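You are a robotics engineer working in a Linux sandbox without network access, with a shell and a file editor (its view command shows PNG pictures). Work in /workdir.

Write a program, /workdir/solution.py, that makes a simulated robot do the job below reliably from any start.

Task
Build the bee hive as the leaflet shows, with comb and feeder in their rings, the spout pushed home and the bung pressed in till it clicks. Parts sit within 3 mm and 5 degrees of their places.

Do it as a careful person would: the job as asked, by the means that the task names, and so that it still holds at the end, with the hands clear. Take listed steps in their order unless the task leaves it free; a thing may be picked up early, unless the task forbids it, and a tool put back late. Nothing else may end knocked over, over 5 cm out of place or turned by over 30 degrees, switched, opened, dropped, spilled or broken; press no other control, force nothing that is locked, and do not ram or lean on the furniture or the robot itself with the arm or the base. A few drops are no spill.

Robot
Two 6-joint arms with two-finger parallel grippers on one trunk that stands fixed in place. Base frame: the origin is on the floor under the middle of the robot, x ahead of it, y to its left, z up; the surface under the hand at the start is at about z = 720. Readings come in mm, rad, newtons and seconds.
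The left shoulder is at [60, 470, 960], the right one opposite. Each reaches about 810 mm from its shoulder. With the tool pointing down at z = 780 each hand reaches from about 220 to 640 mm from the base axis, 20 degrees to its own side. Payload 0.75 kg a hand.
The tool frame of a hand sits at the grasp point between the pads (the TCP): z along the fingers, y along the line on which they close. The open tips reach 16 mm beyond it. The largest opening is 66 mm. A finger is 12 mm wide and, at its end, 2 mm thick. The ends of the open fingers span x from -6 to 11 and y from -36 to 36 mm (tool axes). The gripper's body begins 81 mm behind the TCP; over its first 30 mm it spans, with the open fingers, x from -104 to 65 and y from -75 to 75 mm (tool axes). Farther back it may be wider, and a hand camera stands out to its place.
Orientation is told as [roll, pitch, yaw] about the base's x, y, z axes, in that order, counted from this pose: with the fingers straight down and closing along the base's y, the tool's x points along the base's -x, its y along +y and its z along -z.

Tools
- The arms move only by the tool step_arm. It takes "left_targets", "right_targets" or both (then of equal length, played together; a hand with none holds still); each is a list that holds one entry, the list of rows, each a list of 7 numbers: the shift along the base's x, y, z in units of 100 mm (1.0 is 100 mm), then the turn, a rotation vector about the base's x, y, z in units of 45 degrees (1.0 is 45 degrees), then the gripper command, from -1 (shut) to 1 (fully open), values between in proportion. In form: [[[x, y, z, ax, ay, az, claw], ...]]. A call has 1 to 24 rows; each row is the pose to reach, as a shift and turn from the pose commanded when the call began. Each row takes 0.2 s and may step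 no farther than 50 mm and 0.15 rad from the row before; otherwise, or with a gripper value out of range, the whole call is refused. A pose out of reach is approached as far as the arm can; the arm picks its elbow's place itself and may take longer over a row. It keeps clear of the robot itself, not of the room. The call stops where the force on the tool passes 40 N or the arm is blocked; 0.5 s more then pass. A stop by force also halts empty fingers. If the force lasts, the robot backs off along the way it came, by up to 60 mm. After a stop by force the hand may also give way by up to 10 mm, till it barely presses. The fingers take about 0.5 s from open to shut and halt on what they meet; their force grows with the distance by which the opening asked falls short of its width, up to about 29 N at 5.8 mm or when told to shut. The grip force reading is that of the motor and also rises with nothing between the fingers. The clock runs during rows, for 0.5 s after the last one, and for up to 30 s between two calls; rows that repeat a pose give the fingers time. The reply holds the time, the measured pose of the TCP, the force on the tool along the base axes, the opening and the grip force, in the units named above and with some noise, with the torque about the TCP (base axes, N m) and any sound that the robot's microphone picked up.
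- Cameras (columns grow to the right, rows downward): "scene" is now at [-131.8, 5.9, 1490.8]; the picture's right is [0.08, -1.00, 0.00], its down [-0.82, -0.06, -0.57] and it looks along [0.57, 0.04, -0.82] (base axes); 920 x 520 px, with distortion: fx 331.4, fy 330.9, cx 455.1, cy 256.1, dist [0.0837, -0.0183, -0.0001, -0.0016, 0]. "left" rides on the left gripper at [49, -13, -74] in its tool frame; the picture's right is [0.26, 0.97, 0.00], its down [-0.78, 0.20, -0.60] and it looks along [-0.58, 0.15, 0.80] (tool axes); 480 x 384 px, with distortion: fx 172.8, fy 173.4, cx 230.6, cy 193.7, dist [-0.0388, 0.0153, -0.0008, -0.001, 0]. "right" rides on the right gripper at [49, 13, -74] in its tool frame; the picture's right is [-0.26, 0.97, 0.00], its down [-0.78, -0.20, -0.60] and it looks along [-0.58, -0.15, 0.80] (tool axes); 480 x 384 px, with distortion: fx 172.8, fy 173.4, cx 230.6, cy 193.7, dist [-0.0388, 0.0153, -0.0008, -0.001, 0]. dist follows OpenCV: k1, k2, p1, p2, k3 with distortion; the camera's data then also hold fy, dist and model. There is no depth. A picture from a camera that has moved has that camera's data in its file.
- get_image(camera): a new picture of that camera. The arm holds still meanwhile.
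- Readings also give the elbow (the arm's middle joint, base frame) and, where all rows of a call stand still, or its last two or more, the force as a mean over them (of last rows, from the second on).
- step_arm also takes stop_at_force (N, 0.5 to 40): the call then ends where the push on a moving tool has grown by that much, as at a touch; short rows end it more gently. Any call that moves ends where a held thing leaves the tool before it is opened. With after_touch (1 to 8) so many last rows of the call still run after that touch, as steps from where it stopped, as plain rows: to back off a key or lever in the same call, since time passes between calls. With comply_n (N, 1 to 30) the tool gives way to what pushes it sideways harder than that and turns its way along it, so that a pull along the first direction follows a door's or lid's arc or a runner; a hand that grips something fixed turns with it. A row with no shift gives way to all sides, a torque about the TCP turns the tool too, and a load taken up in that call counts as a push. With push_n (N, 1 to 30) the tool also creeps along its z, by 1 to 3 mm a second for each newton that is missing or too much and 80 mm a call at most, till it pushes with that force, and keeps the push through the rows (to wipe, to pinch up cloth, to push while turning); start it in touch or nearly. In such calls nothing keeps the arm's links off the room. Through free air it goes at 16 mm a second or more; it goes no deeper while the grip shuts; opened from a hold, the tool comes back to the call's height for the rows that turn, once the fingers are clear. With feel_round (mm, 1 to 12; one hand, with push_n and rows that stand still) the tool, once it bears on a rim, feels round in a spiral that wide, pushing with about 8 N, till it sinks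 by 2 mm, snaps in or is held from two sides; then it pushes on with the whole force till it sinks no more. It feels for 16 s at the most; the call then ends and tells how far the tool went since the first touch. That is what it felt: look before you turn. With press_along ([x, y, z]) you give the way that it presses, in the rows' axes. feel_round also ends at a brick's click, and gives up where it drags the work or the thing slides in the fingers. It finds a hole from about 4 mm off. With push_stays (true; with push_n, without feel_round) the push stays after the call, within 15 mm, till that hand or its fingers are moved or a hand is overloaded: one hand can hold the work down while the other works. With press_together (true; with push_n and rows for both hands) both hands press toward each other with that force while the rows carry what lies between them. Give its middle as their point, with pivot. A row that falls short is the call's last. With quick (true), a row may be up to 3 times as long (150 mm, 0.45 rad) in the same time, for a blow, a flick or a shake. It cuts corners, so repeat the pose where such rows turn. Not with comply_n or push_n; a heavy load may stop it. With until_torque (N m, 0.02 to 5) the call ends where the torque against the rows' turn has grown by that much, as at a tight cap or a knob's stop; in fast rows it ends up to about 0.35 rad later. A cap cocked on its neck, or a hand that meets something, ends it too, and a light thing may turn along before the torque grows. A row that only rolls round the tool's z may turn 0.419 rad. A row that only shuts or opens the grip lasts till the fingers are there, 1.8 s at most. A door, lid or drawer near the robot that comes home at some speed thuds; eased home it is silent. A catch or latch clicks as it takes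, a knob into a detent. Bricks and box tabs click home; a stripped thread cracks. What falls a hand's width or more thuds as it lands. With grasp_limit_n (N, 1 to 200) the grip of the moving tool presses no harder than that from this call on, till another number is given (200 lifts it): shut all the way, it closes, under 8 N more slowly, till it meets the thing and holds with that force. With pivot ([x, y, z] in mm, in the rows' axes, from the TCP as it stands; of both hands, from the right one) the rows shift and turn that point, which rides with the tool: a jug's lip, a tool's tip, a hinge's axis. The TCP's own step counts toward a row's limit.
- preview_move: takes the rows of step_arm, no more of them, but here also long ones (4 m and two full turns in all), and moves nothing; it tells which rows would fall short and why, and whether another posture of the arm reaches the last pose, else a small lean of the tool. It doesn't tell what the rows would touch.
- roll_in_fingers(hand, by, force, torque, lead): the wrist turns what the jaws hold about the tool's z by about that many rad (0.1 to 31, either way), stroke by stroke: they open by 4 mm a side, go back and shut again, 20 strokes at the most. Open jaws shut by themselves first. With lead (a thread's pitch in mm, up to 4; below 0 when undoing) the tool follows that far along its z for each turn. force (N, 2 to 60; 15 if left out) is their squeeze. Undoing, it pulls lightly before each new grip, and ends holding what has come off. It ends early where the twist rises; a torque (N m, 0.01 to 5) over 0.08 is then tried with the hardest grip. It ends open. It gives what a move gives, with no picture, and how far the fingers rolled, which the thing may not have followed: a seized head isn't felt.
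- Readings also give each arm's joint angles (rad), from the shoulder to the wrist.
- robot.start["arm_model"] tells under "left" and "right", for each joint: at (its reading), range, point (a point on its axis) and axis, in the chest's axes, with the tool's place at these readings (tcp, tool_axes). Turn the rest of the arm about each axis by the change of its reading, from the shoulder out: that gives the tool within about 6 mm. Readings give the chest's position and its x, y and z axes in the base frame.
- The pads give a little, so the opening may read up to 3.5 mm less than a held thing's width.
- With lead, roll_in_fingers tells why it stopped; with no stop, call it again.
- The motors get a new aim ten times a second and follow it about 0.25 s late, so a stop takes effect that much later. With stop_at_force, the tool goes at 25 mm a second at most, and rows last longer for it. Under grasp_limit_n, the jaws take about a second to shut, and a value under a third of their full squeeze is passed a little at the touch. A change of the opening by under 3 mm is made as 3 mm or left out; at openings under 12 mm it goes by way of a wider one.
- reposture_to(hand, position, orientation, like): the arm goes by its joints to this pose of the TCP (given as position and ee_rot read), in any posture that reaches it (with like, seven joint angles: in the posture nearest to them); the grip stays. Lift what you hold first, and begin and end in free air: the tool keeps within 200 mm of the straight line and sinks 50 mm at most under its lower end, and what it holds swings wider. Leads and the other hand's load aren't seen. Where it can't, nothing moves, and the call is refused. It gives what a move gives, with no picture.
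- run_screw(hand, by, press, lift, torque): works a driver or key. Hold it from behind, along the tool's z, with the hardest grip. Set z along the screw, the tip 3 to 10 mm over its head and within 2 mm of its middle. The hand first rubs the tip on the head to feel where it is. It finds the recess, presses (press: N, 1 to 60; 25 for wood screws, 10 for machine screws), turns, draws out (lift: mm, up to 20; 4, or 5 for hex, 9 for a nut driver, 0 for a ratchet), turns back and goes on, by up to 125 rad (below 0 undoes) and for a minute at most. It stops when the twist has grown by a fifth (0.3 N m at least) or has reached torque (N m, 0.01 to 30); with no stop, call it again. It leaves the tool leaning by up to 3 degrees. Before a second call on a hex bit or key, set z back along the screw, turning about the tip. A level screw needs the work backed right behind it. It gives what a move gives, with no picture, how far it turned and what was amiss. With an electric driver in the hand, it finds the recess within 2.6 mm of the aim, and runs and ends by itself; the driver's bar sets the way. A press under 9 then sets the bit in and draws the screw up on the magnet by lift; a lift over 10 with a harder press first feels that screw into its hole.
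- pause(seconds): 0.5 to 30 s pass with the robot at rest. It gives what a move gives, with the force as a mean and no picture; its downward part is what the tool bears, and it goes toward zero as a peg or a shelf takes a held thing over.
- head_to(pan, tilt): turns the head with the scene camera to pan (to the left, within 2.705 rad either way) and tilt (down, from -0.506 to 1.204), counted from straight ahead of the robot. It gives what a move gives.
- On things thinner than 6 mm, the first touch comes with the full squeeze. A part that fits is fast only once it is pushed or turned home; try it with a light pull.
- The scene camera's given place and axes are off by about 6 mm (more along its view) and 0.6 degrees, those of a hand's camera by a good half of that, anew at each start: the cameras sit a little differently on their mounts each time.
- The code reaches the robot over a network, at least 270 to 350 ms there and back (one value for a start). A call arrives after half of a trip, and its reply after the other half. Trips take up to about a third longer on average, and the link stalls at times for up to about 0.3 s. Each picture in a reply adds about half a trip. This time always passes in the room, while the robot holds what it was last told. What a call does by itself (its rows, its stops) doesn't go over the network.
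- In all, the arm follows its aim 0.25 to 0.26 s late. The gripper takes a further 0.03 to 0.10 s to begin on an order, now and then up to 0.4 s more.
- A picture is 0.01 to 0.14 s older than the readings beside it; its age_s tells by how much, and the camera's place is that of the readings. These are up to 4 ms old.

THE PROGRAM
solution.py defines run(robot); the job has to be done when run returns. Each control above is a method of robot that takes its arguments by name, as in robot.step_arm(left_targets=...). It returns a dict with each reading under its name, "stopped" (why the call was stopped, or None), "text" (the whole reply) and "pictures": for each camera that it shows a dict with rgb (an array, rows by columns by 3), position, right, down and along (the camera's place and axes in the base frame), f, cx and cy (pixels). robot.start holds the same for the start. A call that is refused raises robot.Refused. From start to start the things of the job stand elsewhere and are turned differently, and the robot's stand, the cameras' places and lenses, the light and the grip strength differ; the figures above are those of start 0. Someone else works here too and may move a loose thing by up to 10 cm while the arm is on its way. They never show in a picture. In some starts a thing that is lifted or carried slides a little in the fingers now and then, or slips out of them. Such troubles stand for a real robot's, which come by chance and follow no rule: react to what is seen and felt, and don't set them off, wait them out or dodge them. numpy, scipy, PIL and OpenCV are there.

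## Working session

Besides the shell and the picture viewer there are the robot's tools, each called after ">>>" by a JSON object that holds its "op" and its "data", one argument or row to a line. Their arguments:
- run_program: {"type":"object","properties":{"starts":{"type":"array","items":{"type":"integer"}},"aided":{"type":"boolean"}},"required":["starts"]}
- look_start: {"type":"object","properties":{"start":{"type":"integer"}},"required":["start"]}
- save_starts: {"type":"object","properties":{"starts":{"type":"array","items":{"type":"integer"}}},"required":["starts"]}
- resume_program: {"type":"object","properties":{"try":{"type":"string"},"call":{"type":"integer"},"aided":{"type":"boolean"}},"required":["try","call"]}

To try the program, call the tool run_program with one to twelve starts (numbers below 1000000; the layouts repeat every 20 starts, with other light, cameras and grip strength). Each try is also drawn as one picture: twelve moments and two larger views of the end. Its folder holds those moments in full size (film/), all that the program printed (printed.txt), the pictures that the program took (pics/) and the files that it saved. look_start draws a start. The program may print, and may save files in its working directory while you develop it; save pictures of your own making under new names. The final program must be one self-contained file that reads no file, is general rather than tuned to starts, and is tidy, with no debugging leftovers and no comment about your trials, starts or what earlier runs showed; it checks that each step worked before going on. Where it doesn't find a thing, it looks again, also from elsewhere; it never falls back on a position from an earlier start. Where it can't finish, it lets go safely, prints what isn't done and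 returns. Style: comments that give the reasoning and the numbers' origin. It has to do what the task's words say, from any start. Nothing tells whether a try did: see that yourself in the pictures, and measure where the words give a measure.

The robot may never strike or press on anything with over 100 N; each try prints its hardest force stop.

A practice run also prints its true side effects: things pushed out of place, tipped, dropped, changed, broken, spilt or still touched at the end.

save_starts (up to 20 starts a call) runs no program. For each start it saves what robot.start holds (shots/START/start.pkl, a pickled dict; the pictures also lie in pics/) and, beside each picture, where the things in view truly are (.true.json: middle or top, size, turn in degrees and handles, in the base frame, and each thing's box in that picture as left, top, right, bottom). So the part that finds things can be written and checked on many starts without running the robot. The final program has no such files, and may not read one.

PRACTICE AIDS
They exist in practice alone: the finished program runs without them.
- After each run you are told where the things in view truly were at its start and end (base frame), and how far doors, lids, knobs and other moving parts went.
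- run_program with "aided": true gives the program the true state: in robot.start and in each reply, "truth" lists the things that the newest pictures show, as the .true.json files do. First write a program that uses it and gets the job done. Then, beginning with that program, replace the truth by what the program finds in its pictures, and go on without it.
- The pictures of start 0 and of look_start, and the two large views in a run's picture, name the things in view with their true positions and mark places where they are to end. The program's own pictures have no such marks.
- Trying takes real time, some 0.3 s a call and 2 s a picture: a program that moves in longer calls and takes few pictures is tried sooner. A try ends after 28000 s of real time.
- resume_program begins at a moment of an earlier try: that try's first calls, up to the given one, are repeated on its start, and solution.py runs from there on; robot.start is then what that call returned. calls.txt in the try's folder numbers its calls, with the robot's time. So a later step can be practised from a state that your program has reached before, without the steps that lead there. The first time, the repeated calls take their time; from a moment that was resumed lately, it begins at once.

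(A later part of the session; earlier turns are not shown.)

```bash
cd /workdir; cat src/g_job.py | sed -n 1,420p
```

```text
# ---------------------------------------------------------------- the job

# On what and where each part belongs, in the leaflet's order. The frames are 60,
# 45, 40 and 40 high, and a honey frame's bottom is 5 thick. Every part goes in
# along its own -z.
SEATS = {
    'comb': ('floor', shift(0, 0, FLOOR_H)),
    'blue frame': ('floor', shift(0, 0, FLOOR_H)),
    'spout': ('blue frame', shift(0, SPOUT_SHANK - HALF, HOLE_Z) @ turn(X, 90) @ turn(Z, 90)),
    'green frame': ('blue frame', shift(0, 0, 60)),
    'first yellow frame': ('green frame', shift(0, 0, 45)),
    'second yellow frame': ('first yellow frame', shift(0, 0, 40)),
    'feeder': ('second yellow frame', shift(0, 0, 5)),
    'lid': ('second yellow frame', shift(0, 0, 40)),
    'bung': ('lid', shift(0, 0, LID_H - BUNG_SHANK)),
}
# How far before its seat a part first meets the ring, the pegs or the hole.
GUIDE = dict.fromkeys(SEATS, PEG_H) | {'comb': 5, 'feeder': 4, 'spout': SPOUT_SHANK, 'bung': BUNG_SHANK}
# From how far before its seat it is brought straight in, clear of the comb and the walls.
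BEFORE = {name: GUIDE[name] + 19 for name in SEATS} | {'blue frame': 45, 'feeder': 55}
LEANS = range(-50, 51, 10)
AROUND = range(0, 360, 20)
ATTEMPTS = 6
Plan = collections.namedtuple('Plan', 'cost side grasp opening goal')


def grasp(point, azimuth, lean):
    """The tool's pose with its pads at this point.

    It leans about the line on which the fingers close, so the pads stay upright.
    """
    return shift(*point) @ turn(Z, azimuth) @ turn(Y, lean) @ DOWN @ inv(PAD)


def tiptoe(point, azimuth, lean):
    """Like grasp(), with the fingertips' lowest spot at the point."""
    corner = FINGER[-1, 1] * np.clip(lean / 20, -1, 1)
    return shift(0, 0, FINGER[-1, 1] * abs(np.sin(lean * DEG)) - corner * np.sin(lean * DEG)) @ \
        grasp(point, azimuth, lean) @ shift(corner, 0, -8)


def grasps(name):
    """The ways to hold a part, in its own frame."""
    if name == 'lid':       # by a batten, the tips 2.5 mm over the plate
        return [grasp((0, y, LID_H + 10.5), azimuth, lean)
                for y in (-49.3, 49.3) for azimuth in (0, 180) for lean in LEANS]
    if name == 'floor':     # across its ring, only to drag it
        return [tiptoe((0, 0, FLOOR_H), azimuth, lean) for azimuth in AROUND for lean in LEANS[1:-1]]
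    if not SHAPES[name].round:
        # By a wall; a peg fits between the pads. Leaning far, the hand moves off the next wall.
        z = SHAPES[name].edges[:, 2].max() - PEG_H - 17
        return [turn(Z, wall) @ shift(0, -PEG_X, z) @ turn(Z, azimuth)
                @ grasp((-0.5 * (lean - np.clip(lean, -30, 30)), 0, 0), 0, lean)
                for wall in (0, 90, 180, 270) for azimuth in (0, 180) for lean in LEANS]
    # The pads' heights keep the tips off the rings and the lid, and leave the spout's shank free.
    z, upturned = {'comb': (17.5, 12), 'feeder': (19, 12), 'bung': (21.5, 15), 'spout': (37, 27)}[name]
    ways = [grasp((0, 0, z), azimuth, lean) for azimuth in AROUND for lean in LEANS]
    ways += [grasp((0, 0, upturned), azimuth, lean) @ shift(0, 0, -2.5)
             for azimuth in AROUND for lean in (-135, 135, 180)]
    if name == 'comb':      # by its top disc, should it stand deep in a frame
        ways += [tiptoe((0, 0, 24.5), azimuth, lean) for azimuth in range(0, 360, 15) for lean in (-20, 0, 20)]
    # Lying, it has its x up. Then it can also be held end to end, where room is short.
    ways += [shift(1, 0, z) @ turn(Y, 90) @ grasp(0 * Z, azimuth, lean)
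             for azimuth in (0, 180) for lean in range(-50, 51, 5)]
    height, slant, offset = (10, 18, 11) if name == 'comb' else (1, 0, 7)
    return ways + [shift(*SHAPES[name].centre) @ turn(Y, 90 + slant) @ grasp((0, aside, height), azimuth, lean)
                   for aside in (0, -offset, offset) for azimuth in (90, 270) for lean in LEANS]


def width_of(name, G):
    """What the pads span in a grasp."""
    if abs(G[2, 1]) > 0.7:
        return 2 * SHAPES[name].centre[2]
    if name == 'comb':
        return 36 if (G @ PAD)[2, 3] > 28 else 48
    return {'lid': 18, 'floor': 62, 'feeder': 33, 'bung': 27.6, 'spout': 22}.get(name, HALF - INNER)


def makeshift(name, G):
    """A cost for grasps other than the best: deep, from behind the part and by its sides."""
    off_axis = abs(G[2, 1]) > 0.7 and abs((G @ PAD)[1, 3]) > 1
    return (G[2, 2] > -0.1) + abs(G[2, 1]) + off_axis + 2.5 * (name == 'comb' and width_of(name, G) == 36)


def from_above(T):
    """Whether the tool leans by 65 degrees at most, with its pads side by side."""
    return T[2, 2] < -0.42 and abs(T[2, 1]) < 0.5


def alike(name, T):
    """The poses in which a part is as well placed as in T."""
    if name in ('blue frame', 'floor'):
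        return [T]
    return [T @ turn(Z, angle) for angle in (AROUND if SHAPES[name].round else (0, 180))]


def nearest(name, T, goal):
    """The goal turned about its axis as near to the pose T as serves equally well."""
    if SHAPES[name].round:
        return goal @ turn(Z, heading((inv(goal) @ T)[:3, 0]))
    return max(alike(name, goal), key=lambda G: G[:3, 0] @ T[:3, 0])


def miss(name, T, goal):
    """The offset along the goal's axes and the degrees by which a part misses it."""
    D = inv(nearest(name, T, goal)) @ T
    return (inv(goal) @ T)[:3, 3], norm(rotvec(D[:3, :3])) / DEG


class Job(Rig):

    def __init__(self, robot):
        super().__init__(robot)
        self.built = []
        self.inspected = set()      # loose parts seen from near by since they last moved
        self.source = {}            # where each part was last picked up
        self.fallen = set()         # parts that may have toppled, and were not made sure of since
        self.chocks = None          # the spout's pose in its chocks
        self.views = 0

    # -- finding the parts

    def loose(self):
        return [name for name in self.world.parts() if name not in BOARDS and not self.world.parent[name]]

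    def lay_out(self, name, T, camera=None):
        """Starts a loose part anew at T. If a camera showed it there, it shares that camera's error."""
        world = self.world
        world.put(name, camera, inv(world.pose(camera)) @ T, spread(5, 4))
        ray = np.r_[unit(inv(world.local[name])[:3, 3]), 0 * Z]
        world.attach(name, None, np.outer(ray, ray) * 50 ** 2 * bool(camera and not world.aloft(name)))
        world.slip(name, 6)
        world.stand(name)
        self.inspected.discard(name)

    def mistrust(self, name):
        """Allows that a part has been knocked about. If it is round, it may have toppled."""
        self.world.loosen(name, spread(5, 3))
        if SHAPES[name].round:
            self.fallen.add(name)

    def expect_spout(self):
        """Half hidden by its chocks, the spout hardly shows from afar. So a closer look starts at them."""
        world = self.world
        if 'spout' not in world.local and all(board in world.local for board in BOARDS):
            board = max(BOARDS, key=lambda board: world.pose(board)[1, 3])
            world.put('spout', board, CHOCKS @ IN_CHOCKS, spread(3, 3))
            world.attach('spout', None, spread(0, 0))

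    def overview(self):
        """Parks the arms and brings the layout up to date from the scene camera."""
        world = self.world
        for side in SIDES:
            self.park(side)
        picture = self.picture('scene')
        if 'scene camera' not in world.local:
            world.put('scene camera', None, picture.told, spread(6, 0.6))
        new = []
        for name in SHAPES:
            if world.parent.get(name) or (name == 'floor' and self.built) or name in self.fallen:
                continue
            if name == 'spout' and name not in self.source:
                self.expect_spout()
                continue
            score = 0
            if name in world.local:
                sight, T = world.sight(picture, name), world.relative('scene camera', name)[0]
                score = sight.match(T, 2)[0]
                if score > 2 * FOUND or sight.edges(T)[1] < 0.6 or name in BOARDS or world.aloft(name):
                    continue
            found = world.search(picture, name)
            if found and found[0][0] > max(FOUND, 1.5 * score):
                self.lay_out(name, found[0][1], 'scene camera')
                new.append(name)
        for name in sorted(new, key=lambda name: name not in BOARDS):
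            world.stand(name)       # only now is it known on what
            world.track(picture, name)

    def look_for(self, picture, name, circles=()):
        """Searches a picture for a loose part and keeps the find that fits best; tells whether one did.

        Even untouched, a round part may have toppled and a flat one may lean over a
        board's edge. Such a pose has to fit a little better than the usual one.
        """
        world, shape, before, handled = self.world, SHAPES[name], self.world.__dict__, name in self.source
        poses = [T for score, T in world.search(picture, name, circles, shape.round, handled)[:4] if score > FOUND]
        if handled and name in ('spout', 'bung') and SEATS[name][0] in self.built:
            seat = world.pose(SEATS[name][0]) @ SEATS[name][1]
            poses.append(seat @ shift(0, 0, GUIDE[name] / 2))
            if name == 'bung':      # it may also lean in its hole, with its head on the lid
                poses += [seat @ shift(0, 0, 22) @ turn(Z, angle) @ turn(X, 30) @ shift(0, 0, -14)
                          for angle in AROUND[::2]]
        finds = [(0.75 * FOUND, before, False)]
        for T, lean in itertools.product(poses, [0, 10] if handled or not shape.round else [0]):
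            world.__dict__ = copy.deepcopy(before)
            self.lay_out(name, T, f'{picture.camera} camera')
            world.loosen(name, spread((0, 0, lean), (lean, lean, 0)))
            if world.track(picture, name, True):
                toppled = world.rest(name) is not shape.rests[0] or (not shape.round and T[2, 2] < 0.9)
                unlikely = lean > 0 or (toppled and not handled)
                finds.append((world.score(picture, name) - 0.05 * unlikely, world.__dict__, toppled))
        _, world.__dict__, toppled = max(finds, key=first)
        if toppled:
            self.fallen.add(name)
        return world.__dict__ is not before

    def spot(self, picture, name, untwin=False):
        """Finds a loose part in a hand's picture, also if it has been moved."""
        world = self.world
        if name != 'floor' and world.aloft(name):
            self.see_hive(picture, (1, 5))
        return ((name not in self.fallen and world.track(picture, name, untwin))
                or self.look_for(picture, name, [(world.pose(name)[:3, 3], 130)]))

    def inspect(self, name, side):
        """Looks at a part from near by; tells whether it is there.

        The blue frame is seen from its front or back. A fallen part may rest in any
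        way, which a chance pattern can mimic, so two views have to agree on it.
        """
        world, shape, best = self.world, SHAPES[name], 0
        for count in range(4):
            T = world.pose(name)
            centre, azimuths, elevations = apply(T, shape.centre), range(0, 360, 30), (60, 75, 45)
            if name == 'blue frame':
                azimuths = [heading(T[:3, 0]) + a + b for a in (-90, 90) for b in (-35, 0, 35)]
                elevations = (50, 40)
            # Rolling the wrist from view to view sets its errors apart from the camera's.
            self.views += 1
            roll, twirl = (0, 1.3, -1.3)[self.views % 3], (0.5, -0.5)[self.views % 2]
            last = heading(world.pose(f'{side} camera')[:3, 3] - centre)

            def cost(q, azimuth):
                return (0.4 * abs(q[5] - roll) + 0.5 * abs(q[3] - twirl)
                        + 2 * (name in self.fallen and abs(wrap(azimuth - last)) < 50))

            q = self.viewpoint(side, centre, np.array([130, 165, 210]) + shape.radius, azimuths, elevations,
                               cost, room=25 + 3 * np.sqrt(world.doubt(None, side)[:3, :3].trace() / 3))
            if q is None:
                return False
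            self.travel(side, q, FULL_OPENING)
            picture = self.picture(side)
            if not self.spot(picture, name, untwin=True):
                return False
            D = inv(T) @ world.pose(name)
            change = norm(apply(D, shape.centre) - shape.centre)
            agreed, best = change < 40, max(best, world.score(picture, name))
            if name in self.fallen:
                agreed = count and change < 8 and D[2, 2] > 0.94 and best > 1.25 * FOUND
            if agreed and (name != 'blue frame' or abs(D[0, 0]) > 0.8):
                self.inspected.add(name)
                self.fallen.discard(name)
                return True
        return False

    def nearer_side(self, name):
        middle = np.mean(self.world.area(), 0)[1]
        return 'left' if self.world.pose(name)[1, 3] > middle else 'right'

    def inspect_anyhow(self, name):
        side = self.nearer_side(name)
        for side in (side, other_side(side)):
            self.park(other_side(side))
            if self.inspect(name, side):
                return True
        return False

    def wide_views(self):
        """Pictures of the whole table: from the head, then from each hand at two places."""
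        for side in SIDES:
            self.park(side)
        yield self.picture('scene')
        low, high = self.world.area()
        for side, share in zip(np.repeat(SIDES, 2), (0.85, 0.6, 0.15, 0.4)):
            self.park(other_side(side))
            target = np.r_[low + (0.5, share) * (high - low), TABLE_Z]
            q = self.viewpoint(side, target, (330, 400), AROUND, (75, 60), lambda *_: 0)
            if q is not None:
                self.travel(side, q, FULL_OPENING)
                yield self.picture(side)

    def make_sure_of(self, name):
        """Sees a part from near by. If it isn't where it seemed, searches the table for it."""
        world = self.world
        if name in self.inspected or (name in world.local and self.inspect_anyhow(name)):
            return
        world.forget(name)
        self.mistrust(name)
        for picture in self.wide_views():
            if self.look_for(picture, name) and self.inspect_anyhow(name):
                return
            world.forget(name)
        raise Setback(f'the {name} is nowhere to be seen')

    def survey(self):
        """Finds all parts. Seeing each from near by also calibrates the arms."""
        for name in BOARDS:
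            if name not in self.world.local and not any(self.look_for(view, name) for view in self.wide_views()):
                raise Setback(f'the {name} is not to be seen')
        for side in SIDES:
            for name in self.loose():
                if name == 'floor' or (self.nearer_side(name) == side and name not in self.inspected):
                    self.inspect(name, side)
            self.park(side)
        for name in ('floor', *SEATS):
            self.make_sure_of(name)
        self.chocks = self.world.pose('spout')
        self.inspected.discard('blue frame')    # its entrance is best told with calibrated arms

    def see_hive(self, picture, slides=(0,)):
        """Fits the hive's top parts that show well; tells whether any did."""
        world = self.world
        names = [name for name in ['floor'] + self.built if not SHAPES[name].round][::-1][:3]
        shown = [name for name in names if len(world.sight(picture, name).edges(
            world.relative(f'{picture.camera} camera', name)[0])[0]) > 20]
        return world.follow(picture, shown, 'floor', slides)

    def find_hive(self, side):
        """Measures the hive anew with a hand that has a clear view. A touch may have shoved it."""
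        if not self.see_hive(self.picture(side), (1, 5, 15, 30)):
            raise Setback('the hive is not where it was')

    def see(self, side, name):
        """Fits the hive and a part on it or on its way there; tells whether the part showed."""
        picture = self.picture(side)
        self.see_hive(picture)
        return self.world.follow(picture, [name], name, (0, 4, 8))

    # -- taking hold

    def plan(self, name, ways, goals=(), before=0 * Z, ignore=(), here=None, sides=SIDES, width=None):
        """The hand and grasp that serve best where the part is, at one of the goals and before it, or None.

        The fingers open 20 mm beyond the width, or 12 at the goal and in a tight
        spot. A width of 0 keeps them shut.
        """
        here, options = self.world.pose(name) if here is None else here, []
        for side, (index, G) in itertools.product(sides, enumerate(ways)):
            if not from_above(here @ G):
                continue
            take = [inverse(side, here @ G @ shift(0, 0, -back)) for back in (0, 25, 55)]
            cost = self.strain(side, take) + 1.5 * (1 + (here @ G)[2, 2]) + makeshift(name, G)
            for goal in goals or [here]:
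                if cost < np.inf and from_above(goal @ G):
                    give = [inverse(side, T @ G) for T in (goal, shift(*before) @ goal)]
                    total = cost + self.strain(side, give) + self.distaste(side, [take[0], give[0]])
                    options += [(total + 2.5 * (slack < 20), side, index, slack, take, give, goal)
                                for slack in ((20, 12) if width is None else (20,))]
        obstacles = {side: self.obstacles(side, [name, *ignore, *sides]) for side in sides}
        itself, good, room_here = Solids([(here, SHAPES[name].solids)]), [], {}
        least = 2.5 if len(self.shunned) < 2 else 0.5       # after two setbacks a graze is worth the risk
        for cost, side, index, slack, take, give, goal in sorted(options, key=first):
            if cost == np.inf or (good and cost > min(good, key=first).cost):
                break
            span = width_of(name, ways[index]) if width is None else width
            opening = min(span + slack, FULL_OPENING) if span else 0
            if (side, index, slack) not in room_here:
                room_here[side, index, slack] = min(self.clearance(side, take, obstacles[side], opening),
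                                                    self.clearance(side, take[:1], itself, opening) + 4)
            room = room_here[side, index, slack]
            if room > least:
                room = min(room, self.clearance(side, give, obstacles[side], min(span + 12, opening)))
            if room > least:
                good.append(Plan(cost + 0.1 * max(0, 9 - room), side, ways[index], opening, goal))
        return min(good, key=first, default=None)

    def access(self, name, ways, **options):
        """The hand and grasp for working on a part where it is."""
        plan = self.plan(name, ways, **options)
        if not plan:
            raise Setback(f'no way to get at the {name}')
        return plan.side, plan.grasp

    def reach(self, side, name, G, opening, near=24, tolerance=1.5):
        """Brings the hand to so near before the grasp G, looking at the part last thing."""
        world = self.world
        self.park(other_side(side))
        self.travel(side, inverse(side, world.pose(name) @ G @ shift(0, 0, -55)), opening)
        planned, seen = world.pose(name) @ G, True
        if world.parent[name]:
            self.find_hive(side)
        else:
            world.slip(name, 1)
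            seen = self.spot(self.picture(side), name)
        T = world.pose(name) @ G
        if not seen or distance_apart(T, planned) > 25:
            raise Setback(f'the {name} is not where it was')
        self.slide(side, T @ shift(0, 0, -near))
        self.settle(side, T @ shift(0, 0, -near), world.pose(side)[:3, 3], (tolerance, tolerance, 2.5))
        return T

    def shut(self, side, name, width, force=200):
        self.source[name] = self.world.pose(name)
        self.grip(side, 0, force)
        # The pads give by up to 3.5 mm. The wider parts taper, and the comb may be held by any disc.
        least, most = width - (3.5 if width < 30 else 5), 51 if name == 'comb' else width + 3
        if not least < self.world.opening[side] < most:
            self.mistrust(name)
            raise Setback(f'the fingers missed the {name}')

    def pick(self, name, plan):
        world, side, G = self.world, plan.side, plan.grasp
        T = self.reach(side, name, G, plan.opening)
        self.slide(side, T, 8)
        self.settle(side, T, world.pose(side)[:3, 3], (1.2, 1.2, 1.5))
        self.shut(side, name, width_of(name, G))
        if abs(G[2, 1]) > 0.7:      # held end to end, a part that lay at a slant turns flat to the pads
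            G = G @ PAD @ pose(aligning(Y, G[2, :3] * np.sign(G[2, 1]))) @ inv(PAD)
        world.pinch(name, side, G)
        self.lift(side, 25)

    def let_go(self, side, name, parent, rise=35):
        self.unclasp(side)
        self.world.attach(name, parent, spread(2, 2))
        self.lift(side, rise)

    def tool_for(self, name, goal):
        """The tool's pose that puts the held part at the goal."""
        T = self.world.pose(name)
        if T[:3, 0] @ goal[:3, 0] > 0.97:       # a round part needn't be turned the last bit
```

```bash
cd /workdir; sed -n 420,760p src/g_job.py
```

```text
        if T[:3, 0] @ goal[:3, 0] > 0.97:       # a round part needn't be turned the last bit
            goal = nearest(name, T, goal)
        return goal @ inv(self.world.local[name])

    def set_down(self, side, name, goal):
        world = self.world
        self.travel(side, inverse(side, shift(0, 0, 25) @ self.tool_for(name, goal)))
        world.follow(self.picture(side), [name], name, (2, 4, 8))
        T = self.tool_for(name, goal)
        self.slide(side, shift(0, 0, 8) @ T)
        self.slide(side, shift(0, 0, -1.5) @ T, 4, free=False)
        self.let_go(side, name, None)
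        world.loosen(name, spread(2, 2))
        world.stand(name)
        self.inspected.discard(name)

    def free_places(self, name, keep_off=(), rest=None):
        """Places on level ground away from the other parts and these points, first those near the site.

        Each is a list of the poses in which the part can rest there.
        """
        world, shape, site = self.world, SHAPES[name], self.site()[:3, 3]
        rest, groups = shape.rests[0] if rest is None else rest, world.groups((name, *BOARDS, *SIDES))
        keep_off = [*keep_off, world.pose('floor')[:3, 3]]
        groups += [(world.pose(board), SHAPES[board].solids[1:]) for board in BOARDS]
        groups += [(shift(*point), [post(0, 0, 115, 0, 40)]) for point in keep_off]
        groups.append((self.chocks, [post(0, 0, 35, 0, 110)]))      # room to grasp the spout from behind
        others, size = Solids(groups), norm(apply(rest, shape.skin)[:, :2]).max()
        low, high = world.area()
        spots = []
        for point in grid(*map(np.arange, low + (45 + size, 130), high - (110, 130), (15, 15)), [0]):
            room = others.distance(point[None] + (TABLE_Z + 24) * Z, 200)[0] - size
            heights = {world.ground(name, shift(*point + 12 * np.array([x, y, 0])) @ rest)
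                       for x in (-1, 1) for y in (-1, 1) if room > 8}
            if len(heights) == 1 and None not in heights and not world.framed(point):
                point[2] = heights.pop()
                spots.append((norm(point - site) - 4 * min(room, 55), shift(*point)))
        chosen = []
        for _, F in sorted(spots, key=first):
            if len(chosen) < 14 and all(norm(F[:3, 3] - other[:3, 3]) > 60 for other in chosen):
                chosen.append(F)
                yield [F @ turn(Z, angle) @ rest for angle in (AROUND[::2] if lying(rest) or not shape.round else [0])]

    def relocate(self, name, places, suits=lambda T: True):
        """Moves a part to the handiest of the first few places in reach; tells whether there was one."""
        ways = grasps(name)
        places = ([goal for T in poses if suits(T) for goal in alike(name, T)] for poses in places)
        plans = filter(None, (self.plan(name, ways, goals, 25 * Z) for goals in places if goals))
        plan = self.plan(name, ways) and min(itertools.islice(plans, 5), key=first, default=None)
        if plan:
            self.pick(name, plan)
            self.set_down(plan.side, name, plan.goal)
        return bool(plan)

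    def make_room(self, name, ways, width=None):
        """Sets one or two neighbours of a part aside, if they leave no way to grasp it."""
        world, here = self.world, self.world.pose(name)[:3, 3]
        near = sorted(set(self.loose()) - {name, 'floor', 'spout'},
                      key=lambda other: norm(world.pose(other)[:3, 3] - here))
        for others in (near[:1], near[1:2], near[:2]):
            if self.plan(name, ways, width=width):
                return
            for other in others if self.plan(name, ways, ignore=others, width=width) else ():
                self.make_sure_of(other)
                if not self.relocate(other, self.free_places(other, [here])):
                    break

    def make_handy(self, name, goals, before):
        """Plans a part's way to one of the goals.

        While no grasp serves both ends, the part is turned where it stands, or set
        down where one does. Failing that it is laid where it can be stood up, or
        anyhow if it is upturned, or first brought out into the open as it is.
        """
        world, shape, ways = self.world, SHAPES[name], grasps(name)

        def handy(T):
            return self.plan(name, ways, goals, before, here=T)

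        def can_stand_up(T):
            return self.plan(name, ways, alike(name, T @ inv(shape.rests[1]) @ shape.rests[0]), 25 * Z, here=T)

        for _ in range(4):
            self.make_room(name, ways)
            plan = self.plan(name, ways, goals, before)
            if plan:
                return plan
            stopovers = [(self.free_places(name), handy)]
            if shape.round:
                stopovers.append((self.free_places(name, rest=shape.rests[1]), can_stand_up))
                rests = [shape.rests[1]] * bool(world.pose(name)[2, 2] < -0.7) + [world.rest(name)]
                stopovers += [(self.free_places(name, rest=rest),) for rest in rests]
            elif not world.aloft(name):
                stopovers.insert(0, ([[world.pose(name) @ turn(Z, angle) for angle in (90, 180, 270)]], handy))
            if not any(self.relocate(name, *stopover) for stopover in stopovers):
                break
            self.make_sure_of(name)
        raise Setback(f'no way to bring the {name} to its place')

    # -- the floor

    def site(self):
        """Where the floor is to lie: between the boards, near the table's front edge.

        There both arms reach the top of the hive. The entrance faces the left
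        shoulder, so that this arm pushes the spout straight away from itself.
        """
        centre = np.mean([self.world.pose(board)[:3, 3] for board in BOARDS], 0) - 80 * X
        return shift(*centre[:2], TABLE_Z) @ turn(Z, heading(SHOULDER['left'] - centre) + 90)

    def clear_site(self):
        """Sets the small parts aside that lie in the floor's way or next to the site."""
        site = self.site()
        way = np.linspace(apply(self.world.pose('floor'), SHAPES['floor'].centre), site[:3, 3], 8)
        keep_off = np.vstack([way, apply(site, -45 * Y)])
        for name in ('feeder', 'bung', 'comb'):
            if name in self.fallen:
                self.make_sure_of(name)
            if norm(keep_off - self.world.pose(name)[:3, 3]).min() < 112 + SHAPES[name].radius:
                self.make_sure_of(name)
                if not self.relocate(name, self.free_places(name, keep_off)):
                    raise Setback(f'no better place for the {name}')

    def plan_drag(self, goal):
        """The hand, grasp and course that bring the floor nearest to the goal."""
        world, shape = self.world, SHAPES['floor']
        here, middle = world.pose('floor'), shift(*shape.centre)
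        A, B = here @ middle, goal @ middle
        way, angle = B[:3, 3] - A[:3, 3], wrap(heading(B[:3, 0]) - heading(A[:3, 0]))
        solids = Solids(world.groups(('floor', *SIDES)))
        skin = np.vstack([box_edges(solid, 12)[:, :3] for solid in shape.solids[-2:]])
        turns = [angle * share for share in (1, 0.75, 0.5, 0.3, 0.15, 0)]
        turns += [-np.sign(angle) * step for step in (90, 60, 30)] if abs(angle) > 120 else []
        courses = []
        for share, degrees in itertools.product((1, 0.5, 0), turns):
            left = (1 - share) * norm(way) + min(abs(wrap(angle - degrees)), 170) * 0.9
            course = [shift(*share * way * min(1, 1.5 * s)) @ A @ turn(Z, degrees * s) @ inv(middle)
                      for s in np.linspace(0, 1, 13)]
            rooms = [solids.distance(apply(T, skin)).min() for T in course]
            if (share or degrees) and min(rooms) > min(5, rooms[0] - 0.5):
                courses.append((left, course))
        starts = [(side, G) for side, G in itertools.product(SIDES, grasps('floor'))
                  if self.strain(side, [inverse(side, here @ G @ shift(0, 0, -55))]) < np.inf]
        for _, course in sorted(courses, key=first):
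            options = []
            for side, G in starts:
                path = [inverse(side, T @ G) for T in course[::2]]
                cost = self.strain(side, path)
                if cost < 2 and np.abs(np.diff(path, axis=0)).max() < 0.9:
                    options.append((cost + 4 * (1 + G[2, 2]), side, G, path))
            for _, side, G, path in sorted(options, key=first)[:40]:
                if self.clearance(side, path, self.obstacles(side, ['floor', *SIDES]), FULL_OPENING) > 10:
                    return side, G, course
        raise Setback('no way to move the floor')

    def lay_floor(self):
        """Drags the floor to the site by its ring, in as many grasps as the turn takes."""
        world, goal = self.world, self.site()
        for _ in range(6):
            self.make_sure_of('floor')
            offset, degrees = miss('floor', world.pose('floor'), goal)
            if norm(offset) < 15 and degrees < 8:
                return
            side, G, course = self.plan_drag(goal)
            # The ring is only 4 mm narrower than the open fingers, and 5 mm high.
            T = self.reach(side, 'floor', G, FULL_OPENING, near=10, tolerance=0.8)
            self.slide(side, shift(0, 0, -1.5) @ T, 4, free=False)
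            self.shut(side, 'floor', width_of('floor', G))
            world.attach('floor', side, spread(1, 1))
            poses = [T @ G for T in course]
            self.drive(side, [q for A, B in zip(poses, poses[1:]) for q in straight(side, A, B, 25)], False, 1)
            self.grip(side, FULL_OPENING)
            world.attach('floor', None, spread(3, (2, 2, 8)))
            world.stand('floor')
            self.inspected.discard('floor')
            self.lift(side, 40)
            self.inspect('floor', side)
        raise Setback('the floor does not get to its place')

    # -- building

    def watch(self, side, name, goal, tools):
        """Puts this hand's camera where it sees the part go in, clear of the other's poses."""
        world, worker = self.world, other_side(side)
        more = [group for T in tools for group in arm_solids(worker, inverse(worker, T), world.opening[worker] + CLEAR)]
        more += [(goal @ shift(0, 0, z), SHAPES[name].solids) for z in (0, 45)]
        screen = Solids(more[:3] + world.groups((name, *SIDES)))
        skin, mount = apply(goal @ shift(0, 0, 5), SHAPES[name].skin[::3]), world.local[f'{side} camera']

        def cost(q, _):
            return 6 * screen.hide(skin, (forward(side, q) @ mount)[:3, 3]).mean() ** 2

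        q = self.viewpoint(side, apply(goal, SHAPES[name].centre),
                           np.array([130, 160, 200, 240]) + SHAPES[name].radius, AROUND,
                           (50, 60, 40) if name == 'feeder' else (30, 40, 20), cost, more)
        if q is None:
            raise NoWay(f'no view of the place for the {name}')
        self.travel(side, q, FULL_OPENING)
        self.find_hive(side)

    def seat(self, name):
        """Where the part belongs, turned as near to how it is as serves equally well."""
        base, T = SEATS[name]
        return nearest(name, self.world.pose(name), self.world.pose(base) @ T)

    def to_go(self, name):
        return (inv(self.seat(name)) @ self.world.pose(name))[:3, 3]

    def sticks(self, name):
        """Whether a push fit is in its hole, so that a pull would take the hive along."""
        if name not in ('spout', 'bung') or SEATS[name][0] not in self.built:
            return False
        offset, degrees = miss(name, self.world.pose(name), self.seat(name))
        return -4 < offset[2] < {'spout': SPOUT_SHANK + 0.5, 'bung': BUNG_SHANK - 3}[name] \
            and norm(offset[:2]) < 6 and degrees < 15

    def seated(self, name):
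        """Whether the estimate has a part in its seat.

        Pegs and rings allow no in-between: a part that is down is in its place, and one
        that misses stands some 5 mm too high. So the limits across can be generous.
        """
        offset, degrees = miss(name, self.world.pose(name), self.seat(name))
        across, angle = (4.5, 7) if SHAPES[name].round else (7, 4.5)
        return abs(offset[2]) < 2.7 and norm(offset[:2]) < across and degrees < angle

    def tool_at(self, name, depth, rise=0):
        """The tool's pose that holds the part so far before its seat."""
        return shift(0, 0, rise) @ self.seat(name) @ shift(0, 0, depth) @ inv(self.world.local[name])

    def fetch(self, name):
        """Brings a part before its seat, with the other hand watching. Gives the carrying hand."""
        world, base, before = self.world, SEATS[name][0], BEFORE[name]
        goal = self.seat(name) @ shift(0, 0, 4 * (name == 'bung'))      # the fingers don't follow it home
        plan = self.make_handy(name, alike(name, goal), before * goal[:3, 2])
        side, G, goal = plan.side, plan.grasp, plan.goal
        seat, watcher = inv(world.pose(base)) @ goal, other_side(side)
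        self.pick(name, plan)
        tools = [goal @ shift(0, 0, z) @ G for z in (0, GUIDE[name], before)]

        def way(*ignore):
            return self.route(side, inverse(side, world.pose(base) @ seat @ shift(0, 0, before) @ G), ignore)

        try:    # the hive is best seen before the part hides it
            self.watch(watcher, name, goal, tools)
            if len(way()) > len(way(watcher)) + 2:
                raise NoWay(f'the {name} would have to go high over the other hand')
            self.drive(side, way(), hold=1)
        except NoWay:
            self.park(watcher)
            self.drive(side, way(), hold=1)
            self.watch(watcher, name, goal, tools)
        world.slip(name, 1.5)
        if not self.see(side, name) | self.see(watcher, name):
            raise Setback(f'the {name} is not to be seen in the hand')
        return side

    def touch(self, side, name, lead):
        """Lowers a part 4 mm into its guide. If it stands on top, that presses but lightly.

        Gives by how much it has landed aside. The arm errs alike each time, so
        the next try aims off by the lead.
        """
        self.slide(side, shift(*lead) @ self.tool_at(name, GUIDE[name] + 5), 4)
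        self.see(other_side(side), name)
        self.slide(side, shift(*lead) @ self.tool_at(name, GUIDE[name] - 4), 2, free=False)
        return (self.world.pose(name) - self.seat(name))[:3, 3] * (1, 1, 0)

    def rub(self, side, name, reach):
        """Strokes a part round its seat while the arm's spring bears on it, so that it drops in."""
        T, seat = self.world.pose(name), self.seat(name)
        middle = np.r_[(seat - T)[:2, 3], 50 * rotvec(seat[:3, :3] @ T[:3, :3].T)[2]]
        point = self.world.local[name][:3, 3]
        self.command(side, [stroked(side, self.aim[side], point, middle + stroke) for stroke in spiral(reach)])
        self.world.slip('floor', reach / 2)

    def look_again(self, side, name):
        """Measures a held part anew, as it may have slid; tells whether the watching hand saw it."""
        self.world.slip(name, 1.5)
        self.world.slip('floor', 1.5)
        return self.see(other_side(side), name)

    def draw_back(self, side, name):
        self.lift(side, GUIDE[name] + 15 - self.to_go(name)[2])
        self.see(side, name)
        self.see(other_side(side), name)

    def lower(self, side, name):
        """Puts a part that fits loosely into its ring or onto its pegs."""
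        on_top, lead = GUIDE[name] - 2.3, 0 * Z
        for _ in range(5):
            lead = lead - 0.7 * self.touch(side, name, lead)
            for reach in (3.5, 6):
                if self.to_go(name)[2] > on_top:
                    self.rub(side, name, reach)
            if self.to_go(name)[2] < on_top:
                self.slide(side, self.tool_at(name, -1.5), 3, free=False)
                if self.to_go(name)[2] > 1.5:
                    self.slide(side, self.tool_at(name, -3), free=False)
                    self.rub(side, name, 2.5)
            self.look_again(side, name)
            if self.seated(name):
                return
            self.draw_back(side, name)
        raise Setback(f'the {name} does not go into its place')

    def push_backed(self, side):
        """Pushes the held spout on while the other hand's shut fingertips back the hive from behind."""
        world, helper = self.world, other_side(side)
        view, inward = world.joints(helper), -self.seat('spout')[:3, 2]
        # At the spout's height, or the frame would tip. The fingers taper, so they have to lean well back.
        choices = [grasp((0, HALF + 4, HOLE_Z), azimuth, lean) @ shift(0, 0, -8)
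                   for azimuth in range(0, 360, 15) for lean in LEANS if abs(lean) > 25]
        plan = self.plan('blue frame', choices, sides=[helper], width=0)
        if not plan:
            raise NoWay('no hand to back the hive with')
        T = world.pose('blue frame') @ plan.grasp
        self.travel(helper, inverse(helper, shift(*15 * inward) @ T @ shift(0, 0, -15)), 0)
        self.slide(helper, shift(*6 * inward) @ T, 8)
        self.slide(helper, T, 3, free=False)
        poses = {hand: world.pose(hand) for hand in SIDES}
        # By turns, so that the two pushes never differ by more than friction takes up.
        for hand, force in ((side, 5), (helper, 8), (side, 13), (side, 5), (helper, 0), (side, 0)):
            self.press(hand, poses[hand], force, inward if hand == side else -inward)
        self.slide(helper, shift(*20 * inward) @ world.pose(helper) @ shift(0, 0, -40))
        self.travel(helper, view, FULL_OPENING)

    def start_spout(self, side):
        """Sets the spout's nose into the entrance, where it sticks.

        It has to come within 0.7 mm, finer than the arm can aim. So it is drawn
        down the wall in a zigzag of 0.6 mm pitch, while the arm's spring bears on it.
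        The light hive gives way to a push, so a miss feels like a hit. But if the
        nose is in, the hive follows when the hand draws back.
        """
        world, watcher, heights = self.world, other_side(side), np.linspace(3.6, -1.8, 10).repeat(2)

        def move(way):
            self.slide(side, shift(*way * self.seat('spout')[:3, 2]) @ world.pose(side), 2, free=False)

        def measure():
```

```bash
cd /workdir; sed -n 760,1030p src/g_job.py
```

```text
        def measure():
            world.loosen('floor', spread((2, 6, 0), (0, 0, 2)))
            self.find_hive(watcher)

        for _ in range(5):
            self.slide(side, self.tool_at('spout', SPOUT_SHANK + 4, heights[0]), 4)
            self.see(side, 'spout')
            self.slide(side, self.tool_at('spout', SPOUT_SHANK - 4, heights[0]), 2, free=False)
            across = 2.5 * self.seat('spout')[:3, 1] * (1, 1, 0)
            self.wiggle(side, [self.tool_at('spout', SPOUT_SHANK - 6.5 + 0.7 * height, height) for height in heights],
                        world.pose('spout')[:3, 3], itertools.cycle([across, across, -across, -across]))
            measure()
            with contextlib.suppress(NoWay):
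                self.push_backed(side)
            move(7)
            measure()
            if self.sticks('spout'):
                move(-3)
                return measure()
        raise Setback('the spout does not find the entrance')

    def start_bung(self, side):
        """Sets the bung into its hole, with no more force than the pads are sure to pass on.

        Pressed or rubbed on the rim it would tip in the fingers, so a miss is lifted and aimed anew.
        """
        self.clicked, lead = False, 0 * Z
        for _ in range(8):
            aside = self.touch(side, 'bung', lead)
            T, lead = self.world.pose(side), lead - 0.7 * aside
            for force in (5, 11, 0) if norm(aside) < 2.2 else ():
                if force < 10 or self.to_go('bung')[2] < BUNG_SHANK - 3:
                    self.press(side, T, force)
            self.look_again(side, 'bung')
            if self.clicked or self.sticks('bung'):
                return
            self.draw_back(side, 'bung')
            if miss('bung', self.world.pose('bung'), self.seat('bung'))[1] > 15:
                break
        raise Setback('the bung does not find its hole')

    def push_bung(self):
        """Presses on the bung's head with the shut fingertips, ever harder till it clicks."""
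        world = self.world
        top = SEATS['bung'][1][2, 3] + BUNG_H + max(self.to_go('bung')[2], 0)
        choices = [tiptoe((0, 0, top), azimuth, lean) for azimuth in AROUND for lean in LEANS[1:-1]]
        side, G = self.access('lid', choices, ignore=['bung'], width=0)
        T = self.reach(side, 'lid', G, 0, near=8)
        self.slide(side, shift(0, 0, -2) @ T, 4, free=False)
        for force in range(12, 34, 3):
            # The click comes 2 mm before the end. At a reading of 40 N the robot would stop.
            clicked = self.clicked
            self.press(side, T, force, reach=2.5 * (force > 12))
            if clicked or self.reply[f'{side}_wrist_force'][2] > 34:
                break
        self.press(side, T, 0)
        self.lift(side, 45)
        self.grip(side, FULL_OPENING)
        if not self.clicked:
            raise Setback('the bung has not clicked')
        world.put('bung', 'lid', SEATS['bung'][1], spread((0.5, 0.5, 1.5), 1))
        self.look_over('bung', [side])

    def look_over(self, name, sides):
        """Measures a part where it was let go. The first hand is right over it, and may shade it."""
        self.world.slip('floor', 1)
        if not any([self.see(side, name) for side in sides]):
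            self.park(sides[0])
            self.watch(other_side(sides[0]), name, self.seat(name), [])
            if not self.see(other_side(sides[0]), name):
                raise Setback(f'the {name} is not to be seen in its place')

    def release(self, side, name):
        self.let_go(side, name, SEATS[name][0], BEFORE[name] + 5)
        self.look_over(name, (side, other_side(side)))

    def draw_spout(self):
        """Slides the spout back, since the chocks beside it leave no room for a deep grasp."""
        world = self.world
        if norm((world.pose('spout') - self.chocks)[:3, 3]) > 10:
            return
        # The chocks reach up to its axis. The tips rest on them, and pinch lightly.
        ways = [inv(IN_CHOCKS) @ tiptoe((-8, 0, 12), azimuth, lean) for azimuth in (0, 180) for lean in LEANS]
        self.make_room('spout', ways, 10)
        side, G = self.access('spout', ways, width=10)
        T = self.reach(side, 'spout', G, 29, near=14, tolerance=0.9)
        self.slide(side, shift(0, 0, -2) @ T, 4, free=False)
        self.shut(side, 'spout', 22, force=10)
        world.attach('spout', side, spread(0.5, 1))
        axis = world.pose('spout')[:3, 2]
        aim = goal = shift(*17 * axis) @ T
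        for _ in range(3):      # the tips' friction on the chocks holds the hand back
            self.slide(side, aim, 4, free=False)
            short = (goal - world.pose(side))[:3, 3] @ axis
            if short < 2.5:
                break
            aim = shift(*short * axis) @ aim
        self.let_go(side, 'spout', None)
        world.loosen('spout', spread(3, 2))
        world.stand('spout')

    def push_spout(self):
        """Pushes the spout home with one finger while the other backs the wall from inside.

        So the light hive bears no net force and stays where it is.
        """
        world = self.world
        home = HALF - INNER + SPOUT_LENGTH - SPOUT_SHANK
        width = home + max(self.to_go('spout')[2], 0)
        choices = [grasp((0, 6 - INNER - FULL_OPENING / 2, HOLE_Z), azimuth, lean)
                   for azimuth in (0, 180) for lean in LEANS]
        side, G = self.access('blue frame', choices, ignore=['spout'], width=width)
        T = self.reach(side, 'blue frame', G, FULL_OPENING, near=28)
        # The inner finger goes down along the wall, for the outer one to clear the spout.
        inward = world.pose('floor')[:3, 1]
        self.slide(side, shift(*-7 * inward) @ T @ shift(0, 0, -28), 3, free=False)
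        self.slide(side, shift(*-7 * inward) @ T, 6, free=False)
        for span in (width, home):      # the hand keeps midway between the wall and the spout's end
            self.slide(side, shift(*((FULL_OPENING - span) / 2 - 6) * inward) @ T, 2, free=False)
            self.grip(side, 0)
        left = world.opening[side] - home
        if left < -5:
            raise Setback('the spout is not in the entrance')
        world.put('spout', 'blue frame', SEATS['spout'][1] @ shift(0, 0, max(left, 0)), spread((0.5, 0.5, 1.5), 1))
        self.grip(side, min(home + left + 12, FULL_OPENING))
        self.lift(side, 70)
        world.loosen('floor', spread((3, 3, 0), (0, 0, 2)))
        self.look_over('spout', [side])

    def confirm(self, name):
        """Takes in that a part sits in its seat, if what was seen allows it."""
        world, (base, seat) = self.world, SEATS[name]
        if not self.seated(name):
            raise Setback(f'the {name} is not seated')
        world.attach(name, base, spread(0, 0))
        seat = nearest(name, world.local[name], seat)

        def measure():
            T, J = world.relative(base, name)
            return twist(inv(T) @ seat), J

        play = 1.2 if name in ('comb', 'feeder') else 0.5
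        world.update(measure, spread((play, play, 0.2), (0.2, 0.2, 90 if SHAPES[name].round else 0.5)))
        self.built.append(name)

    def place(self, name):
        self.make_sure_of(name)
        if name == 'spout':
            if not self.sticks(name):
                self.draw_spout()
                side = self.fetch(name)
                self.start_spout(side)
                self.release(side, name)
            self.push_spout()
        elif name == 'bung':
            if not self.sticks(name):
                side = self.fetch(name)
                self.start_bung(side)
                self.release(side, name)
            self.push_bung()
        elif not self.seated(name):
            side = self.fetch(name)
            self.lower(side, name)
            self.release(side, name)
            if name == 'blue frame':    # only its entrance tells whether it faces the right way
                self.park(other_side(side))
                self.inspect(name, side)
        self.confirm(name)

    # -- the whole

    def drop(self, name):
        """Takes in that a part has left the fingers: it lies on the hive or on the table below."""
        world = self.world
        world.attach(name, None, spread(3, 3))
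        self.mistrust(name)
        if SEATS[name][0] in ('floor', *self.built) and norm(self.to_go(name)[:2]) < 15:
            world.local[name] = self.seat(name) @ shift(0, 0, GUIDE[name] / 2)
        else:
            F = world.footprint(name)
            self.lay_out(name, shift(*F[:2, 3], TABLE_Z + BOARD_H / 2) @ turn(Z, heading(F[:3, 0])) @ world.rest(name))

    def put_back(self, side, name):
        """Sets a held part down where it came from, but rather on the table than on the hive.

        If no place is in reach, it is set on whatever lies below.
        """
        world, source = self.world, self.source[name]
        if 'frame' in name and 4 < world.opening[side] < 12:       # it hangs by a peg
            pad = apply(inv(world.local[name]), PAD[:3, 3])
            peg = np.sign(pad[0]) * PEG_X, 0, 2 * SHAPES[name].half[2] - PEG_H / 2
            world.put(name, side, world.local[name] @ shift(*pad - peg), spread(3, 8, shift(*peg)))
        with contextlib.suppress(NoWay):
            self.lift(side, 40)
            self.park(other_side(side))
        goals = [goal for poses in self.free_places(name) for T in poses for goal in alike(name, T)]
        for goal in [source] + goals if source[2, 3] < TABLE_Z + FLOOR_H else goals + [source]:
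            with contextlib.suppress(NoWay):
                return self.set_down(side, name, goal)
        self.sink(side)
        self.drop(name)
        self.unclasp(side)
        self.lift(side, 40)

    def free_hands(self):
        """After a setback: puts back what is still held, opens the fingers and draws off."""
        world = self.world
        for side in SIDES:
            name = self.held(side)
            if self.asked[side] > 0:
                continue
            self.take(self.robot.pause(seconds=0.5))
            if name in SEATS and world.opening[side] < 4:
                self.drop(name)
            elif name in SEATS and not self.sticks(name):
                self.put_back(side, name)
                continue
            elif name:
                world.attach(name, None, spread(4, 4))
            self.unclasp(side)
            self.lift(side, 40)
        for name in set(world.parts()) - {*self.built, *BOARDS}:
            if world.parent[name]:
                world.attach(name, None, spread(4, 4))

    def steps(self):
        """The steps in their order, each with what it is to bring about."""
        return [('finding the parts', self.survey), ('making room', self.clear_site),
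                ('the floor', self.lay_floor)] + [
            (f'the {name}', functools.partial(self.place, name)) for name in SEATS]

    def begin(self):
        self.take(self.robot.head_to(pan=0.0, tilt=0.8))
        for side in SIDES:
            self.world.track(self.picture(side), side)

    def attempt(self, step):
        """Does a step, after a setback from a fresh look; tells whether it got done."""
        self.shunned, self.barred = [], []
        for _ in range(ATTEMPTS):
            try:
                self.free_hands()
                self.overview()
                step()
                return True
            except Exception as setback:    # whatever it was, the hands have to be freed
                print(f'Setback: {setback}')
                self.inspected.clear()
                self.shunned.append({side: self.world.joints(side) for side in SIDES})
                for side in SIDES:      # a false fit may have misled the estimate
                    self.world.loosen(f'{side} offset', np.diag(0.1 * OFFSET) ** 2)
        return False

    def withdraw(self):
        """Leaves with empty hands, as far as the way is clear."""
        for action in [self.free_hands] * 2 + [functools.partial(self.park, side) for side in SIDES]:
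            try:
                action()
            except Exception as setback:
                print(f'Setback: {setback}')


def run(robot):
    job = Job(robot)
    job.begin()
    steps = job.steps()
    while steps and job.attempt(steps[0][1]):
        steps.pop(0)
    job.withdraw()
    print('Not done: ' + ', '.join(map(first, steps)) if steps else 'The hive is built.')
```

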